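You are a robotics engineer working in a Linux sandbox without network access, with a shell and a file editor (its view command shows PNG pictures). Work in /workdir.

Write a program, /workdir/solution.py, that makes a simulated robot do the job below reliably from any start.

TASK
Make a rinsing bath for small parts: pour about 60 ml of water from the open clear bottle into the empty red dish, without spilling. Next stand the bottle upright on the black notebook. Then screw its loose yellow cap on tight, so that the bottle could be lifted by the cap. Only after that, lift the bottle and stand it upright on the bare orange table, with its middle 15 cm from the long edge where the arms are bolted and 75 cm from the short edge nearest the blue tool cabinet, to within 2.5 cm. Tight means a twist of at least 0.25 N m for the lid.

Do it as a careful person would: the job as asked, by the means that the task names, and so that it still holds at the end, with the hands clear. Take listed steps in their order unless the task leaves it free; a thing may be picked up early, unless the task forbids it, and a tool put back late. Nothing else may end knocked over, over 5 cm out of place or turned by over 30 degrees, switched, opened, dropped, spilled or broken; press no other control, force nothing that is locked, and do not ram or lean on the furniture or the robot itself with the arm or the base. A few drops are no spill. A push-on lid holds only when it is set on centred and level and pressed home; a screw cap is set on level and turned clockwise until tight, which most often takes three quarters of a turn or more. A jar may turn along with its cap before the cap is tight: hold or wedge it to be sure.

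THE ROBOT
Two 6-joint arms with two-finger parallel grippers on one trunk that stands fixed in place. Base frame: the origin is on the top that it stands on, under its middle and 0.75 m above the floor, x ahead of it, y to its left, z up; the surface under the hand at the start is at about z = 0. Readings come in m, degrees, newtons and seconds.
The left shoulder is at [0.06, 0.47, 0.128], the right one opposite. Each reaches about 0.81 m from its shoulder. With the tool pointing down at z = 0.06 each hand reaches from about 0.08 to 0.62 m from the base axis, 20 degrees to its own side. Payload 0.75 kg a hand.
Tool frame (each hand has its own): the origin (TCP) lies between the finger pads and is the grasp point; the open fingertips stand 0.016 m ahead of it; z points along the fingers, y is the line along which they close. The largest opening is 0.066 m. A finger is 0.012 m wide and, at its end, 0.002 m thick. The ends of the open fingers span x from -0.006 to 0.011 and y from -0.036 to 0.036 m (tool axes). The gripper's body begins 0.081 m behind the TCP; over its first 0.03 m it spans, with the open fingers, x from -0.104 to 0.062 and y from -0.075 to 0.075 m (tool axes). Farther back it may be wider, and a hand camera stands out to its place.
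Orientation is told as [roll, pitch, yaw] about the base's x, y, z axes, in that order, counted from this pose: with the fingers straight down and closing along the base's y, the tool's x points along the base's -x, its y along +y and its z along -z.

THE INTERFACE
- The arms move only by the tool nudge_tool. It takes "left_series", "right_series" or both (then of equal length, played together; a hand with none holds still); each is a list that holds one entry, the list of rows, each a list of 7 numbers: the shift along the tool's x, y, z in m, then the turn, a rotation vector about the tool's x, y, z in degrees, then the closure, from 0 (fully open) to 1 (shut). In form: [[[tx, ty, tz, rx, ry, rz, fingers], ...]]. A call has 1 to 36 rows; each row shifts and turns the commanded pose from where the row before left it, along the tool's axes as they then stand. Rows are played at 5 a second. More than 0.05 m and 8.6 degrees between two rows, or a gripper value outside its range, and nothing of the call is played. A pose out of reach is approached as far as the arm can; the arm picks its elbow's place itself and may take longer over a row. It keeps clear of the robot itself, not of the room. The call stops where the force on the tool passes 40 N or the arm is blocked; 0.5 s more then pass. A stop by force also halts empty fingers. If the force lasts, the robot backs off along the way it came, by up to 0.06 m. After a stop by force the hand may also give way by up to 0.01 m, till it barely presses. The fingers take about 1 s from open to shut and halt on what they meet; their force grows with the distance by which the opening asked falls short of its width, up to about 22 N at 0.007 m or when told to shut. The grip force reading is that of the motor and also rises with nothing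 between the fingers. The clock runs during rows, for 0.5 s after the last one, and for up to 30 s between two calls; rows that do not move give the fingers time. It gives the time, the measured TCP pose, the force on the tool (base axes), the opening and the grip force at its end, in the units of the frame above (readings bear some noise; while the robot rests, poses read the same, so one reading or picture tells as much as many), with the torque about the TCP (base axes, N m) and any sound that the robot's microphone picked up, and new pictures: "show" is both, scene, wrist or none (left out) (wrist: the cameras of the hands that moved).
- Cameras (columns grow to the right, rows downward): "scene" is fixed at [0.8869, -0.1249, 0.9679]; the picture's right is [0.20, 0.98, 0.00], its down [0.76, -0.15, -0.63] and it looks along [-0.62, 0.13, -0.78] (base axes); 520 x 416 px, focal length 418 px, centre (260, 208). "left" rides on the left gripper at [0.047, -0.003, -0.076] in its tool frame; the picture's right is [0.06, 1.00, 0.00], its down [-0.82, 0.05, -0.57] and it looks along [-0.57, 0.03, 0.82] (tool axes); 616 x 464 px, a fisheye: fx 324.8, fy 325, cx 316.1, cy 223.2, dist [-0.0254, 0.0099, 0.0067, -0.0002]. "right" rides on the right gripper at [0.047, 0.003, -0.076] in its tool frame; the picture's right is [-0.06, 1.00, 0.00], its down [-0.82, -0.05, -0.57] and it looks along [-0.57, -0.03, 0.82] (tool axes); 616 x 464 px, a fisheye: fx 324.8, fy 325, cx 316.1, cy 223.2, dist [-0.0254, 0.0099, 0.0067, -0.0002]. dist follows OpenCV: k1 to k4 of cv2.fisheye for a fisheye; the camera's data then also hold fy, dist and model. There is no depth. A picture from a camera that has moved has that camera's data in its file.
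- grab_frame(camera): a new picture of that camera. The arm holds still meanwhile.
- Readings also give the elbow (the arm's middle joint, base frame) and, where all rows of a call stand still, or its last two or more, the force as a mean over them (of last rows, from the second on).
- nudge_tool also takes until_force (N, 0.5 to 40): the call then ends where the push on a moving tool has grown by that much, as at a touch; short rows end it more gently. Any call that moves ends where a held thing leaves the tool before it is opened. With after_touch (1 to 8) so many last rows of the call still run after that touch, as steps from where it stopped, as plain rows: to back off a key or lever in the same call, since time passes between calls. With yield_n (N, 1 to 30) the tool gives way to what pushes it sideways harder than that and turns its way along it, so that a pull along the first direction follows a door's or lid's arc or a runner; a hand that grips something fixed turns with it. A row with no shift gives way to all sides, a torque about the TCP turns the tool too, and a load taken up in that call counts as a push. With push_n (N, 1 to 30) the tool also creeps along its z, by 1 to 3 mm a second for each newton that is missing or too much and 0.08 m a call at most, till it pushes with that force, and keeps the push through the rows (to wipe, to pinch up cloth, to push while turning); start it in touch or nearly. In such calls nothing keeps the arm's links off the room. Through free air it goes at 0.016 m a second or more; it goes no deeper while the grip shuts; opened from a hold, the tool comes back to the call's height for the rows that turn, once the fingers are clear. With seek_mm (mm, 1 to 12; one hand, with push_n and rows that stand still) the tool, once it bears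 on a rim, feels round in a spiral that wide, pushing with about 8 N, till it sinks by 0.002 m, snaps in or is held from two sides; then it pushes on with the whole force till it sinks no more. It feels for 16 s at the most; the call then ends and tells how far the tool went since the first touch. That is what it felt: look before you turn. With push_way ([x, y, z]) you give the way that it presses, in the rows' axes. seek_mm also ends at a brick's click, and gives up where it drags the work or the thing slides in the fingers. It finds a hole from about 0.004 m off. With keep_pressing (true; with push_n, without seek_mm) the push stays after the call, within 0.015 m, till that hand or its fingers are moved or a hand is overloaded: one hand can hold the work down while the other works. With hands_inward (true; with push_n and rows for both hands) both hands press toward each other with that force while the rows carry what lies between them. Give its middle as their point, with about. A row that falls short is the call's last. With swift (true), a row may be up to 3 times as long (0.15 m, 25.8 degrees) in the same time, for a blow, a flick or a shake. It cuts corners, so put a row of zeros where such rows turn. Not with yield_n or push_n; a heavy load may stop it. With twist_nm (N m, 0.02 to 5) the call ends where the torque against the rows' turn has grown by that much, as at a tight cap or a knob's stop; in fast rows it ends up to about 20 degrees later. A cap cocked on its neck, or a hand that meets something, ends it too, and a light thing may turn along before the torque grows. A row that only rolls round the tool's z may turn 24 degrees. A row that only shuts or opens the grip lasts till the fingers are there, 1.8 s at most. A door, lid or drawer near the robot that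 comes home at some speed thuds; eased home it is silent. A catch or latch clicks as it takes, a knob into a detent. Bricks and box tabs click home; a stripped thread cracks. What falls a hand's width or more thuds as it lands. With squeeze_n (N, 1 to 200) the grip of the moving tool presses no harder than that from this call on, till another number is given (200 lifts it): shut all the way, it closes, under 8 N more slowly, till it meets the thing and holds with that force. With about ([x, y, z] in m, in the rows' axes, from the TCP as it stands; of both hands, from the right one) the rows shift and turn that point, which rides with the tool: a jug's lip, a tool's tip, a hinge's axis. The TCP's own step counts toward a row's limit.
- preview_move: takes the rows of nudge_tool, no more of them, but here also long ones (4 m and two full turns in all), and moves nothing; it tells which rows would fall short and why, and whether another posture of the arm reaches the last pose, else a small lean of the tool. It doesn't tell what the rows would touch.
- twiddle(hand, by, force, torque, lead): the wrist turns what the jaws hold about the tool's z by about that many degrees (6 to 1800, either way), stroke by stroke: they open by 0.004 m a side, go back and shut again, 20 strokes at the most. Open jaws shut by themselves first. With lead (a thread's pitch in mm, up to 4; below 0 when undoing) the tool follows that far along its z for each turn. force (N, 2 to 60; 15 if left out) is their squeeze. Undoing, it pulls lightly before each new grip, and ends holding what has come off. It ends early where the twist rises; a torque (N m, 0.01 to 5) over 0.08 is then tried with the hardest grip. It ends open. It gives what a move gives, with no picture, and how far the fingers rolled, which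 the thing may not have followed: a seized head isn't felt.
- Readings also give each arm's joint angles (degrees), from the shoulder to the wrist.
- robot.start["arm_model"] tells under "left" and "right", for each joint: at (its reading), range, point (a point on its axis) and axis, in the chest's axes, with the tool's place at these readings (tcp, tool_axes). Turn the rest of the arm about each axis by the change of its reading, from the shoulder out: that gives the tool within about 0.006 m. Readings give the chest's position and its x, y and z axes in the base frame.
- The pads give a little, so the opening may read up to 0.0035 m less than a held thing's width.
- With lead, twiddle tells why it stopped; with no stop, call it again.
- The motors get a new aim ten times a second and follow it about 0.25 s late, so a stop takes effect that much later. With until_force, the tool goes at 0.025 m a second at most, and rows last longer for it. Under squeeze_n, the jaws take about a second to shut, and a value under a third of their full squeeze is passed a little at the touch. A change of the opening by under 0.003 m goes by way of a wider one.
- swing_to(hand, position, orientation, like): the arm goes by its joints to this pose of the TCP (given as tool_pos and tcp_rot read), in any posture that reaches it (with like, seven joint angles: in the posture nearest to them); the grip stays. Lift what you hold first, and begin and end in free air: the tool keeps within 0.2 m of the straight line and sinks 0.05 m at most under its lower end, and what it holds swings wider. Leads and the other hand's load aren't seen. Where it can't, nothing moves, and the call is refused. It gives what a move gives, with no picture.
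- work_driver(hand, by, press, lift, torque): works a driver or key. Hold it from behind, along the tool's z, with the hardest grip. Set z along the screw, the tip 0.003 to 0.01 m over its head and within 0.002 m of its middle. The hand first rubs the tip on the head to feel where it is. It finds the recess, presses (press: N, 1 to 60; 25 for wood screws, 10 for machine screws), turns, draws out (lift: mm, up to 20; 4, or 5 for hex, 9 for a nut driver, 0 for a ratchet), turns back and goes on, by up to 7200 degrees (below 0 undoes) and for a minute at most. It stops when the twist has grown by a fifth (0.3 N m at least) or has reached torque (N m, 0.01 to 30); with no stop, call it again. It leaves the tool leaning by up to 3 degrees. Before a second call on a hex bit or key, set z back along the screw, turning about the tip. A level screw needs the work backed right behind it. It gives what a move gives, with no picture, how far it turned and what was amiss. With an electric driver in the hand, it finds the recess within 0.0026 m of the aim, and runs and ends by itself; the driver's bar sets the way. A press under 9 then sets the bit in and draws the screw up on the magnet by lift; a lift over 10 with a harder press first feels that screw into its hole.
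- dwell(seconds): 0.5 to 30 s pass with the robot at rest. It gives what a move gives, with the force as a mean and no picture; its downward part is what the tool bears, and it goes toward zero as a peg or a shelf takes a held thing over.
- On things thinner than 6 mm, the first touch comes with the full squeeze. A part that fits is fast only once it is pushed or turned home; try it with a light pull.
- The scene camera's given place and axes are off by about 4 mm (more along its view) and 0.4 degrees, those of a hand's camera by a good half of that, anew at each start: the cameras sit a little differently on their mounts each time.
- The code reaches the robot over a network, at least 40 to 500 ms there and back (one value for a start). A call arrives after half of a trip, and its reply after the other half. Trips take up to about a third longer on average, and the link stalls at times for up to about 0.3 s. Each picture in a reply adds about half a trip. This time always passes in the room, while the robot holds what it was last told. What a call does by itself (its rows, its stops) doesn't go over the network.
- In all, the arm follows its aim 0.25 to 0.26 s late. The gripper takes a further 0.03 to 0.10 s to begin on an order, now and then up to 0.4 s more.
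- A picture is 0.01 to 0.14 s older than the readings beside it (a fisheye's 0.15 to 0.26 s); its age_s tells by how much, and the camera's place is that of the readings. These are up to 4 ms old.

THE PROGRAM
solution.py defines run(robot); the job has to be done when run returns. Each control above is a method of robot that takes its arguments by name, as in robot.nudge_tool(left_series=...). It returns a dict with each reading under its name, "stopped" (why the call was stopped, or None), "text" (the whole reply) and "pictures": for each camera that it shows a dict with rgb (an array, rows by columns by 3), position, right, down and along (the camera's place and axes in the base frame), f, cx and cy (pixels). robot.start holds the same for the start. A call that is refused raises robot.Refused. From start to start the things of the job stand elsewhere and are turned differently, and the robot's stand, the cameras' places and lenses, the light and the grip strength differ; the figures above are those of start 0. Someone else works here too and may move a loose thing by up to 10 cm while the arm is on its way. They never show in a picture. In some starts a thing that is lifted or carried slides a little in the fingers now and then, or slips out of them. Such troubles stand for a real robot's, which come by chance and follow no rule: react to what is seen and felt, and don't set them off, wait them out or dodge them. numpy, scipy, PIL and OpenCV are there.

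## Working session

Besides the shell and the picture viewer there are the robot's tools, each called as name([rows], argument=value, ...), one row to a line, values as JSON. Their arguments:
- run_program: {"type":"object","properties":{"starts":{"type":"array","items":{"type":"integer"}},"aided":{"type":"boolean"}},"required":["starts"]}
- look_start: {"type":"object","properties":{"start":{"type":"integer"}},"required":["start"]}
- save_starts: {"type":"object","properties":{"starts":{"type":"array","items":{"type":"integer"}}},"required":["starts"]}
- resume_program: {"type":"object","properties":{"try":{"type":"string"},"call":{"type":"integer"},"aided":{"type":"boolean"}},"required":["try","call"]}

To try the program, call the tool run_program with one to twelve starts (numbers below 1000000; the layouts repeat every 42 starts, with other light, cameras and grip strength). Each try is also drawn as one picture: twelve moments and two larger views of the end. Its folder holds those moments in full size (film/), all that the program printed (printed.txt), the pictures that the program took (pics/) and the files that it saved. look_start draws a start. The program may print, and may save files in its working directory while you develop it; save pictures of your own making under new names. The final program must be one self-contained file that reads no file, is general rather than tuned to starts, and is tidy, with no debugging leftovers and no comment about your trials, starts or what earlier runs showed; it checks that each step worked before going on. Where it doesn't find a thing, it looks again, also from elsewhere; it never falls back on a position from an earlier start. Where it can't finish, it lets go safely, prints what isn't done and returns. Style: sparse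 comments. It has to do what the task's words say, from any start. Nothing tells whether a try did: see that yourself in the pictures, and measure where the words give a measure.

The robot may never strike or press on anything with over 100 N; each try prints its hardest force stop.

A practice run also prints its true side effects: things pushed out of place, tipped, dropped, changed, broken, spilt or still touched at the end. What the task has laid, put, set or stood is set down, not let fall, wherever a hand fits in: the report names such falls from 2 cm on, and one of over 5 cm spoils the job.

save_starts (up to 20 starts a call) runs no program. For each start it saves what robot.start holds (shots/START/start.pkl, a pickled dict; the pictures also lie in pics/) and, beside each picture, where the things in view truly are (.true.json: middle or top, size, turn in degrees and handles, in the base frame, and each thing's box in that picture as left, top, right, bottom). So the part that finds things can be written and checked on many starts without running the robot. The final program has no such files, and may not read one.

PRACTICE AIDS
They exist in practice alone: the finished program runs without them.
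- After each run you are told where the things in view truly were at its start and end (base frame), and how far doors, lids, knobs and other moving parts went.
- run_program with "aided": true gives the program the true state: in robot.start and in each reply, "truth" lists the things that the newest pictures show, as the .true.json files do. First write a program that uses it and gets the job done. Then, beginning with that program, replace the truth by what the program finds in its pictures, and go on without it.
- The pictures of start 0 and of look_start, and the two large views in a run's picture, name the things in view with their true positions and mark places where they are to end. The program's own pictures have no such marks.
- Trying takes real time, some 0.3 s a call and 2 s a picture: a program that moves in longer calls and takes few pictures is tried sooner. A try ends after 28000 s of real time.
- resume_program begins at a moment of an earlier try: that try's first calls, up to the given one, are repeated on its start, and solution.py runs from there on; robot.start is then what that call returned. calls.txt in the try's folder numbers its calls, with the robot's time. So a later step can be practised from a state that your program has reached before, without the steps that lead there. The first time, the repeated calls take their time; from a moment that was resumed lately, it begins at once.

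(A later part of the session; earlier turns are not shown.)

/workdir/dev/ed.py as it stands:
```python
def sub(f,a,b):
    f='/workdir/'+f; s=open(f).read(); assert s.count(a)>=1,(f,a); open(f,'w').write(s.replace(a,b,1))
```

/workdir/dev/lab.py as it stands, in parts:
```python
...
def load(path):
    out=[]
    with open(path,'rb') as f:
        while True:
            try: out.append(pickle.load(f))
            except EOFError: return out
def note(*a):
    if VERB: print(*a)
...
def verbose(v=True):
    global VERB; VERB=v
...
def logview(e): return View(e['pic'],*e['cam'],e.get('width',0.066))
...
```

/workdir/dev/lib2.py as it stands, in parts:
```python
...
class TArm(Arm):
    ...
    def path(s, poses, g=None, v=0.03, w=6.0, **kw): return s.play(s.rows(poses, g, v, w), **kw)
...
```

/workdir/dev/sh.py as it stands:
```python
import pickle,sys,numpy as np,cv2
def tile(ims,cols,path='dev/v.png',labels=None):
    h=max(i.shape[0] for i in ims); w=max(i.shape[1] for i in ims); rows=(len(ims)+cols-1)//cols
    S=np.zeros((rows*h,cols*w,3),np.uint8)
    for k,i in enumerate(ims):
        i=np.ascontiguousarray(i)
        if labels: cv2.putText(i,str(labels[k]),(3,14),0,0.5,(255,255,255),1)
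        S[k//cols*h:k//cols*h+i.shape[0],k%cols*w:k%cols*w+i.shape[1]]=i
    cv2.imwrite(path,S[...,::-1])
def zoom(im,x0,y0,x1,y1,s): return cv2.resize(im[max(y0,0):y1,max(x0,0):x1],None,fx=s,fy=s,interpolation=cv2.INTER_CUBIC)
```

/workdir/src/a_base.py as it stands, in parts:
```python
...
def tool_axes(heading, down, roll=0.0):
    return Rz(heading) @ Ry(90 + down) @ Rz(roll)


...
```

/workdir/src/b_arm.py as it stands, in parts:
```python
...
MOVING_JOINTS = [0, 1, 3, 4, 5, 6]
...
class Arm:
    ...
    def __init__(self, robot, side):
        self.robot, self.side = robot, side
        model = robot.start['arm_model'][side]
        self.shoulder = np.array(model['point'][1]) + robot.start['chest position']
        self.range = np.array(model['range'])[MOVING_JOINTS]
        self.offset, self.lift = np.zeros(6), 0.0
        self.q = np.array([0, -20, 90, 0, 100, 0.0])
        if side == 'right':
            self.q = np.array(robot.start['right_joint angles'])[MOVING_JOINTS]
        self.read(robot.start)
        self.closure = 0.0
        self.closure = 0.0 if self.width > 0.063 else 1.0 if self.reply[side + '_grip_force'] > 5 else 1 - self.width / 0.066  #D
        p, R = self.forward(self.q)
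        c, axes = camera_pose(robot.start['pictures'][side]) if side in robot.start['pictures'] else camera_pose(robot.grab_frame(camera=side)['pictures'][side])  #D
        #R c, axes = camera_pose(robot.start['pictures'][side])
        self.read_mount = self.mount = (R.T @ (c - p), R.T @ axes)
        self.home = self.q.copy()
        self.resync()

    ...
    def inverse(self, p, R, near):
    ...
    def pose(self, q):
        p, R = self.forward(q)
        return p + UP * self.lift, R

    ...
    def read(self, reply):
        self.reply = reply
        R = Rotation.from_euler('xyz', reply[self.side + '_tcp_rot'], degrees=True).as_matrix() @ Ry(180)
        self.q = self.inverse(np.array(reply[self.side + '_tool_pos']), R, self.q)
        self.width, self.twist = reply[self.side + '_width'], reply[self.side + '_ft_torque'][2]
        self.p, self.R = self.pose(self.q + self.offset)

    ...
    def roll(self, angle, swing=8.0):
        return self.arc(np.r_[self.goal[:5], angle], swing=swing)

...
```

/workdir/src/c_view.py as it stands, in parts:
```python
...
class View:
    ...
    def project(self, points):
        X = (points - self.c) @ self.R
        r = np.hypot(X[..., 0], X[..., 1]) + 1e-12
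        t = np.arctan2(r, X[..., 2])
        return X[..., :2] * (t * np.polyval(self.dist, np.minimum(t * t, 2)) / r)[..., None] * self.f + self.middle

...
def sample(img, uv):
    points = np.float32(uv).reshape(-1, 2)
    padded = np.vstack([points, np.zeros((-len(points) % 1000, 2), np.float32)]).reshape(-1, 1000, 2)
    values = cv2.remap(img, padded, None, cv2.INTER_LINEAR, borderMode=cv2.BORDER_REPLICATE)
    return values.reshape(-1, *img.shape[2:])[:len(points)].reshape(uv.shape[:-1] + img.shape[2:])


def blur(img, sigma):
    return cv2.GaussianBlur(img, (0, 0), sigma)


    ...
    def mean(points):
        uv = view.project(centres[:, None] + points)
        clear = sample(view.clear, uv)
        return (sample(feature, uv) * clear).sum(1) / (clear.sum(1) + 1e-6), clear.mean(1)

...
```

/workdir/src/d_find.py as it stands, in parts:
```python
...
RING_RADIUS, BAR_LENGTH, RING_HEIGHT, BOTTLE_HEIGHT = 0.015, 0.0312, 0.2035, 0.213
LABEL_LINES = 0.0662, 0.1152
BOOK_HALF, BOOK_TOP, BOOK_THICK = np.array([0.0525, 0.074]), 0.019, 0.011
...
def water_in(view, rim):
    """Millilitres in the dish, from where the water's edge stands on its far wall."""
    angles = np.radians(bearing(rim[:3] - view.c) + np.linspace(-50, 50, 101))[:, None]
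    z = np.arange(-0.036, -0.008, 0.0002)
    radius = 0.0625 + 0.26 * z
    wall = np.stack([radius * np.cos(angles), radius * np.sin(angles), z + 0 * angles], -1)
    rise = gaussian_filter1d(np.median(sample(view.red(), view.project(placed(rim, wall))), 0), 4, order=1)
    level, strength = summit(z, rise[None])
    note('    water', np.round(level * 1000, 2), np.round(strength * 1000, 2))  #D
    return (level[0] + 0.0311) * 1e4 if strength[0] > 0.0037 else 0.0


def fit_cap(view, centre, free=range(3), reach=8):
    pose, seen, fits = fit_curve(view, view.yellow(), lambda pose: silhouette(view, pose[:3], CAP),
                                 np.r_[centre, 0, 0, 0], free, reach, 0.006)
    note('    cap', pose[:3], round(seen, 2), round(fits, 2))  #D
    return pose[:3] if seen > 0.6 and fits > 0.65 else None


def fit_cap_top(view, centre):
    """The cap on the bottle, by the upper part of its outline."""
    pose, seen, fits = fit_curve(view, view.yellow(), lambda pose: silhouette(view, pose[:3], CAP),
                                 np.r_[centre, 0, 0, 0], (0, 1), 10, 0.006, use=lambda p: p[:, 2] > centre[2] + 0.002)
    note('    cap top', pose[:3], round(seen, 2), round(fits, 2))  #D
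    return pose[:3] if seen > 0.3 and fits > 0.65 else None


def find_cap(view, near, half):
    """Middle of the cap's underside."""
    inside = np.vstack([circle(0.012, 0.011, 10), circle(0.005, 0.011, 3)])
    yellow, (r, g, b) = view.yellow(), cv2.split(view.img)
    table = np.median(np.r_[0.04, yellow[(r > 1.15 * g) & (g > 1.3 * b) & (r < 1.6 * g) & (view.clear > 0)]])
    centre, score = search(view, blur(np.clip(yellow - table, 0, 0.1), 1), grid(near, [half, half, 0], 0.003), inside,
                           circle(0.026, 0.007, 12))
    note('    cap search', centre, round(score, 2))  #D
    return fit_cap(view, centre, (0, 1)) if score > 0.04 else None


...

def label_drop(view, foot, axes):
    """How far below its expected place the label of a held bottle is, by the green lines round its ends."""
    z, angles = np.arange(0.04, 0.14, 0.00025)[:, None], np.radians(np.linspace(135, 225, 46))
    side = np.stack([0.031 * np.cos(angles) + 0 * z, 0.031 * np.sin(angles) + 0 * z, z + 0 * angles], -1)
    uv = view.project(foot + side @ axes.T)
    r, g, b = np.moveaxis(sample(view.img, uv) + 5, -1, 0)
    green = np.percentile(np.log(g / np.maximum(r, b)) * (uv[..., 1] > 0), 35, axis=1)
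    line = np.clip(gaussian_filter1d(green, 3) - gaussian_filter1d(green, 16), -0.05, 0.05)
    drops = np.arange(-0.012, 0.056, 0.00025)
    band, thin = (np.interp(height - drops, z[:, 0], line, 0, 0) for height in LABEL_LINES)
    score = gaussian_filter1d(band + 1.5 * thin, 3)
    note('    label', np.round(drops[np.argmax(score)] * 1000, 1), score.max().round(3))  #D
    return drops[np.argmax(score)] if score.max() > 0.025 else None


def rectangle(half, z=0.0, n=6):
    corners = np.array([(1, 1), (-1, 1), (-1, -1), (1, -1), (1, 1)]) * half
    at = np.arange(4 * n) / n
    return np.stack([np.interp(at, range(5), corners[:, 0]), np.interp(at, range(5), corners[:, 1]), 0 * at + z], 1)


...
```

View /workdir/dev/v.png

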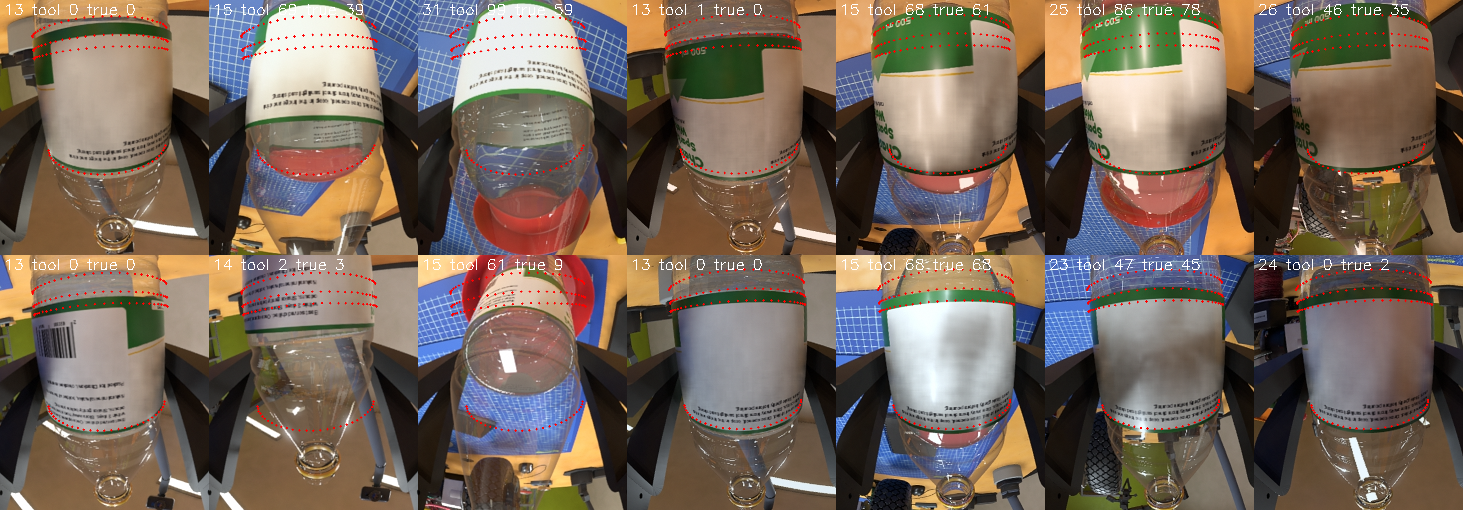

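```bash
cd /workdir; python - <<'E'
import re
s=open('src/d_find.py').read()
a=s.index('def label_drop'); b=s.index('def rectangle')
s=s[:a]+'''def find_label(view, p, R):
    """Foot and axes of the bottle that the tool at p, R holds, by the green lines round the ends of its label."""
    r, g, b = cv2.split(blur(view.img, 1) + 5)
    green = np.log(g / np.maximum(r, b))
    z, angles = np.arange(-0.07, 0.06, 0.0004), np.radians(np.linspace(122, 238, 25))
    side = np.stack(np.broadcast_arrays(0.031 * np.cos(angles), 0.031 * np.sin(angles), z[:, None]), -1)
    heights = np.arange(0.055, 0.145, 0.0004)

    def match(depth, pitch):
        axes = R @ tool_axes(0, pitch).T
        uv = view.project(p + (side + [depth, 0, 0]) @ axes.T)
        strip = sample(green, uv)
        ridge = gaussian_filter1d(strip, 1.2, axis=0) - gaussian_filter1d(strip, 5, axis=0)
        rise = gaussian_filter1d(strip, 1.5, axis=0, order=1)
        score = sum(np.interp(height - heights, z, (np.clip(line, -0.03, 0.03) * (uv[..., 1] > 2)).mean(1), 0, 0)
                    for height, line in zip(LABEL_LINES, (rise, ridge)))
        return score.max(), depth, pitch, p + axes @ [depth, 0, -heights[np.argmax(score)]], axes

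    best = 0, 0.0, 10.0
    for depth_step, pitch_step, n in ((0.003, 5.0, 10), (0.001, 1.5, 4)):
        best = max((match(best[1] + i * depth_step, best[2] - j * pitch_step + 3 * pitch_step * (n > 4) * 0)
                    for i in range(-4, 5) for j in range(-n, n + 1)), key=lambda found: found[0])
    note('    label', round(best[0], 4), 'depth', round(best[1] * 1000, 1), 'pitch', best[2], 'height', round((p - best[3]) @ best[4][:, 2] * 1000, 1))  #D
    return best[3:] if best[0] > 0.02 else None


'''+s[b:]
s=s.replace('LABEL_LINES = 0.0662, 0.1152','LABEL_LINES = 0.0642, 0.1152')
s=s.replace("best = 0, 0.0, 10.0","best = 0, 0.0, 35.0").replace(" + 3 * pitch_step * (n > 4) * 0","")
open('src/d_find.py','w').write(s)
E
cat > dev/h2.py <<'E'
from lab import *
verbose()
for r,idx in (('024_start0',(13,14,15,31)),('024_start7',(13,14,15,25,26,27)),('023_start5',(13,14,15)),('024_start1',(13,14,15,22,23,24))):
    L=load(f'runs/{r}/log.pkl')
    for i in idx:
        e=L[i]; v=logview(e); t0=time.time()
        f=find_label(v,e['p'],e['R'])
        t=[t for t in e['truth'] if t['name']=='water bottle'][0]
        if f: print(r,i,'tilt',round(np.degrees(np.arccos(f[1][2,2])),1),t.get('tilt'),'centre err',((f[0]+f[1][:,2]*0.1065-t['centre'])*1000).round(1),round(time.time()-t0,2))
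E
python dev/h2.py | paste - - | cut -c1-200
```

```text
    label 0.0538 depth 0.0 pitch 18.0 height 101.0	024_start0 13 tilt 3.1 0 centre err [-7.1  1.4  0.4] 0.25
    label 0.0543 depth 0.0 pitch 16.5 height 101.4	024_start0 14 tilt 2.0 2 centre err [-8.1  1.   0.4] 0.23
    label 0.0504 depth 3.0 pitch 35.5 height 110.6	024_start0 15 tilt 48.0 39 centre err [ -7.7   0.6 -10.3] 0.23
    label 0.0516 depth 16.0 pitch 37.0 height 122.6	024_start0 31 tilt 76.6 59 centre err [ -2.9  -9.8 -25.7] 0.23
    label 0.0598 depth 1.0 pitch 19.5 height 95.8	024_start7 13 tilt 4.6 0 centre err [9.4 2.1 3.4] 0.23
    label 0.0596 depth 1.0 pitch 18.0 height 96.2	024_start7 14 tilt 3.4 2 centre err [8.7 1.1 3.5] 0.23
    label 0.06 depth -8.0 pitch 22.0 height 101.8	024_start7 15 tilt 61.2 61 centre err [ 8.3 -4.2  0.1] 0.23
    label 0.06 depth -9.0 pitch 25.0 height 101.4	024_start7 25 tilt 75.5 78 centre err [ 8.1 -5.1  3.3] 0.23
    label 0.0592 depth -9.0 pitch 26.5 height 101.0	024_start7 26 tilt 34.4 35 centre err [ 7.8 -2.1  0.7] 0.23
    label 0.0584 depth -9.0 pitch 25.0 height 101.4	024_start7 27 tilt 10.2 10 centre err [ 9.8 -0.5  5.1] 0.23
    label 0.044 depth 3.0 pitch 20.0 height 95.8	023_start5 13 tilt 4.8 0 centre err [ 3.5 -1.   2.7] 0.23
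    label 0.0367 depth 7.0 pitch 18.5 height 86.6	023_start5 14 tilt 3.3 3 centre err [ 4.   3.2 51.1] 0.23
    label 0.0338 depth 9.0 pitch 63.5 height 133.4	023_start5 15 tilt 13.0 9 centre err [  1.8   2.3 -12.1] 0.24
    label 0.0599 depth 1.0 pitch 16.5 height 97.0	024_start1 13 tilt 1.5 0 centre err [ 5.7 -3.1  2.3] 0.23
    label 0.0592 depth 1.0 pitch 18.0 height 97.0	024_start1 14 tilt 3.2 3 centre err [ 6.  -4.   3.5] 0.23
    label 0.0592 depth 1.0 pitch 19.5 height 96.6	024_start1 15 tilt 63.6 68 centre err [ 0.6 -7.8  0.4] 0.23
    label 0.0593 depth 1.0 pitch 18.0 height 97.0	024_start1 22 tilt 76.1 78 centre err [-0.3 -8.1 -0.1] 0.22
    label 0.057 depth 1.0 pitch 20.0 height 97.0	024_start1 23 tilt 41.6 45 centre err [ 0.6 -7.5 -0.3] 0.23
    label 0.06 depth 0.0 pitch 18.0 height 97.8	024_start1 24 tilt 2.9 2 centre err [ 4.  -7.4  0.5] 0.23
```

```bash
cd /workdir; cp src/f_job.py dev/f_job_v1.txt; python - <<'E'
import sys; sys.path.insert(0,'dev')
from ed import sub
s=open('src/d_find.py').read()
a=s.index('def find_label'); b=s.index('def rectangle')
s=s[:a]+'''def find_hold(view, p, R):
    """How the tool at p, R holds the bottle, by the green lines round the ends of its label.

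    Gives the height of the grip on the bottle, how far the bottle's axis is ahead of it, and the tool's pitch to it."""
    r, g, b = cv2.split(blur(view.img, 1) + 5)
    green = np.log(g / np.maximum(r, b))
    z, angles = np.arange(-0.07, 0.06, 0.0004), np.radians(np.linspace(122, 238, 25))
    side = np.stack(np.broadcast_arrays(LABEL_RADIUS * np.cos(angles), LABEL_RADIUS * np.sin(angles), z[:, None]), -1)
    heights = np.arange(0.055, 0.145, 0.0004)

    def match(depth, pitch):
        uv = view.project(p + (side + [depth, 0, 0]) @ tool_axes(0, pitch) @ R.T)
        strip = gaussian_filter1d(sample(green, uv), 0.8, axis=0)
        band = np.minimum(np.roll(strip, -2, 0), np.roll(strip, -7, 0)) - np.roll(strip, 2, 0)
        thin = strip - np.maximum(np.roll(strip, 4, 0), np.roll(strip, -4, 0))
        score = sum(np.interp(height - heights, z, (np.tanh(line / 0.15).clip(0) * (uv[..., 1] > 2)).mean(1), 0, 0)
                    for height, line in zip(LABEL_LINES, (band, thin)))
        return score.max(), heights[np.argmax(score)], depth, pitch

    best = 0, 0, 0.0, 35.0
    for depth_step, pitch_step, n in ((0.003, 4.0, 10), (0.001, 1.0, 5)):
        best = max(match(best[2] + i * depth_step, best[3] + j * pitch_step) for i in range(-4, 5) for j in range(-n, n + 1))
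    note('    hold', round(best[0], 2), 'height', round(best[1] * 1000, 1), 'depth', round(best[2] * 1000, 1), 'pitch', best[3])  #D
    return best[1:] if best[0] > 0.6 else None


'''+s[b:]
s=s.replace('LABEL_LINES = 0.0642, 0.1152','LABEL_RADIUS, LABEL_LINES = 0.031, (0.0642, 0.1152)')
s=s.replace("z = np.arange(-0.036, -0.008, 0.0002)","z = np.arange(-0.0308, -0.008, 0.0002)")
open('src/d_find.py','w').write(s)
sub('src/d_find.py',"""    return pose[:3] if seen > 0.3 and fits > 0.65 else None


def find_cap(view, near, half):""","""    return pose[:3] if seen > 0.3 and fits > 0.45 else None


def find_cap(view, near, half, on_bottle=False):""")
sub('src/d_find.py',"""    return fit_cap(view, centre, (0, 1)) if score > 0.04 else None""","""    if score < 0.04:
        return None
    return fit_cap_top(view, centre) if on_bottle else fit_cap(view, centre, (0, 1))""")
sub('src/b_arm.py',"""        self.q = np.array([0, -20, 90, 0, 100, 0.0])
        if side == 'right':
            self.q = np.array(robot.start['right_joint angles'])[MOVING_JOINTS]
        self.read""","""        self.read""")
sub('src/b_arm.py',"""        self.q = self.inverse(np.array(reply[self.side + '_tool_pos']), R, self.q)""","""        joints = np.array(reply[self.side + '_joint angles'])[MOVING_JOINTS]
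        self.q = self.inverse(np.array(reply[self.side + '_tool_pos']), R, joints)""")
E
cat > dev/h2.py <<'E'
from lab import *
verbose()
for r,idx in (('024_start0',(13,14,15,31)),('024_start7',(13,14,15,25,26,27)),('023_start5',(13,14,15)),('024_start1',(13,14,15,22,23,24))):
    L=load(f'runs/{r}/log.pkl')
    for i in idx:
        e=L[i]; v=logview(e); t0=time.time()
        f=find_hold(v,e['p'],e['R'])
        t=[t for t in e['truth'] if t['name']=='water bottle'][0]
        if not f: print(); continue
        A=e['R']@tool_axes(0,f[2]).T
        print(r,i,'tilt',round(np.degrees(np.arccos(A[2,2])),1),t.get('tilt'),'centre err',((e['p']+A@[f[1],0,0.1065-f[0]]-t['centre'])*1000).round(1),round(time.time()-t0,2))
E
python dev/h2.py | paste - - | cut -c1-200; python - <<'E'
import sys; sys.path.insert(0,'/workdir/dev')
from lab import *
L=load('/workdir/runs/024_start1/log.pkl')
print([ (e['q'].round(1)) for e in L if e['side']=='left'][:1])
E
grep -m3 -n "left_joint\|left joints" runs/024_start1/calls.txt | cut -c1-300; head -c 600 runs/024_start1/calls.txt
```

```text
    hold 1.51 height 102.2 depth 0.0 pitch 14.0	024_start0 13 tilt 0.9 0 centre err [-7.4  1.7 -0.8] 0.22
    hold 1.53 height 102.2 depth 0.0 pitch 14.0	024_start0 14 tilt 2.5 2 centre err [-8.3  1.1 -0.4] 0.23
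    hold 1.38 height 108.6 depth -1.0 pitch 40.0	024_start0 15 tilt 43.5 39 centre err [-7.3 -0.4 -6.2] 0.22
    hold 1.41 height 111.8 depth -2.0 pitch 50.0	024_start0 31 tilt 63.6 59 centre err [-5.6 -4.1 -7. ] 0.21
    hold 1.62 height 95.8 depth 1.0 pitch 19.0	024_start7 13 tilt 4.1 0 centre err [9.4 2.2 3.4] 0.22
    hold 1.62 height 97.0 depth 0.0 pitch 16.0	024_start7 14 tilt 2.7 2 centre err [9.  0.5 2.6] 0.22
    hold 1.88 height 101.4 depth -8.0 pitch 23.0	024_start7 15 tilt 60.2 61 centre err [ 8.3 -4.   0.3] 0.22
    hold 1.93 height 101.4 depth -9.0 pitch 25.0	024_start7 25 tilt 75.5 78 centre err [ 8.1 -5.1  3.3] 0.22
    hold 1.81 height 101.4 depth -9.0 pitch 26.0	024_start7 26 tilt 34.9 35 centre err [ 7.8 -2.2  0.4] 0.22
    hold 1.63 height 101.8 depth -9.0 pitch 25.0	024_start7 27 tilt 10.2 10 centre err [ 9.9 -0.4  4.7] 0.23
    hold 1.3 height 95.4 depth 3.0 pitch 20.0	023_start5 13 tilt 4.8 0 centre err [ 3.5 -1.   3.1] 0.2
    hold 0.99 height 136.2 depth 15.0 pitch 17.0	023_start5 14 tilt 2.3 3 centre err [-1.9 10.8  1.5] 0.2
    hold 0.73 height 132.2 depth 8.0 pitch 64.0	023_start5 15 tilt 12.5 9 centre err [  1.7   1.8 -10.7] 0.2
    hold 1.71 height 97.4 depth 1.0 pitch 16.0	024_start1 13 tilt 1.0 0 centre err [ 5.7 -3.   1.9] 0.21
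    hold 1.67 height 97.4 depth 1.0 pitch 16.0	024_start1 14 tilt 2.5 3 centre err [ 5.8 -3.7  3. ] 0.21
    hold 1.67 height 97.4 depth 1.0 pitch 17.0	024_start1 15 tilt 66.1 68 centre err [ 0.7 -8.4 -0.4] 0.21
    hold 1.74 height 97.4 depth 1.0 pitch 18.0	024_start1 22 tilt 76.1 78 centre err [-0.2 -8.5 -0.2] 0.2
    hold 1.63 height 97.8 depth 0.0 pitch 19.0	024_start1 23 tilt 42.6 45 centre err [ 0.8 -8.6 -0.4] 0.21
    hold 1.75 height 97.4 depth 1.0 pitch 18.0	024_start1 24 tilt 2.9 2 centre err [ 4.2 -6.4  0.9] 0.2
[array([-80.2,  43.5,  48. ,  10.5,  38.9, -12.5])]
1 4.5 s nudge_tool
2 4.8 s grab_frame
3 9.9 s nudge_tool
4 10.2 s grab_frame
5 11.8 s nudge_tool
6 12.1 s grab_frame
7 16.8 s nudge_tool
8 17.1 s grab_frame
9 19.6 s nudge_tool
10 20.0 s grab_frame
11 23.9 s nudge_tool
12 24.2 s grab_frame
13 27.2 s nudge_tool
14 27.6 s grab_frame
15 29.1 s nudge_tool
16 29.4 s grab_frame
17 36.4 s nudge_tool
18 36.8 s grab_frame
19 38.8 s nudge_tool
20 39.1 s grab_frame
21 42.5 s nudge_tool
22 42.8 s grab_frame
23 46.5 s nudge_tool
24 48.4 s nudge_tool
25 49.4 s nudge_tool
26 50.4 s nudge_tool
27 50.6 s grab_frame
28 52.9 s nudge_tool
29 53.9 s nudge_tool
30 
```

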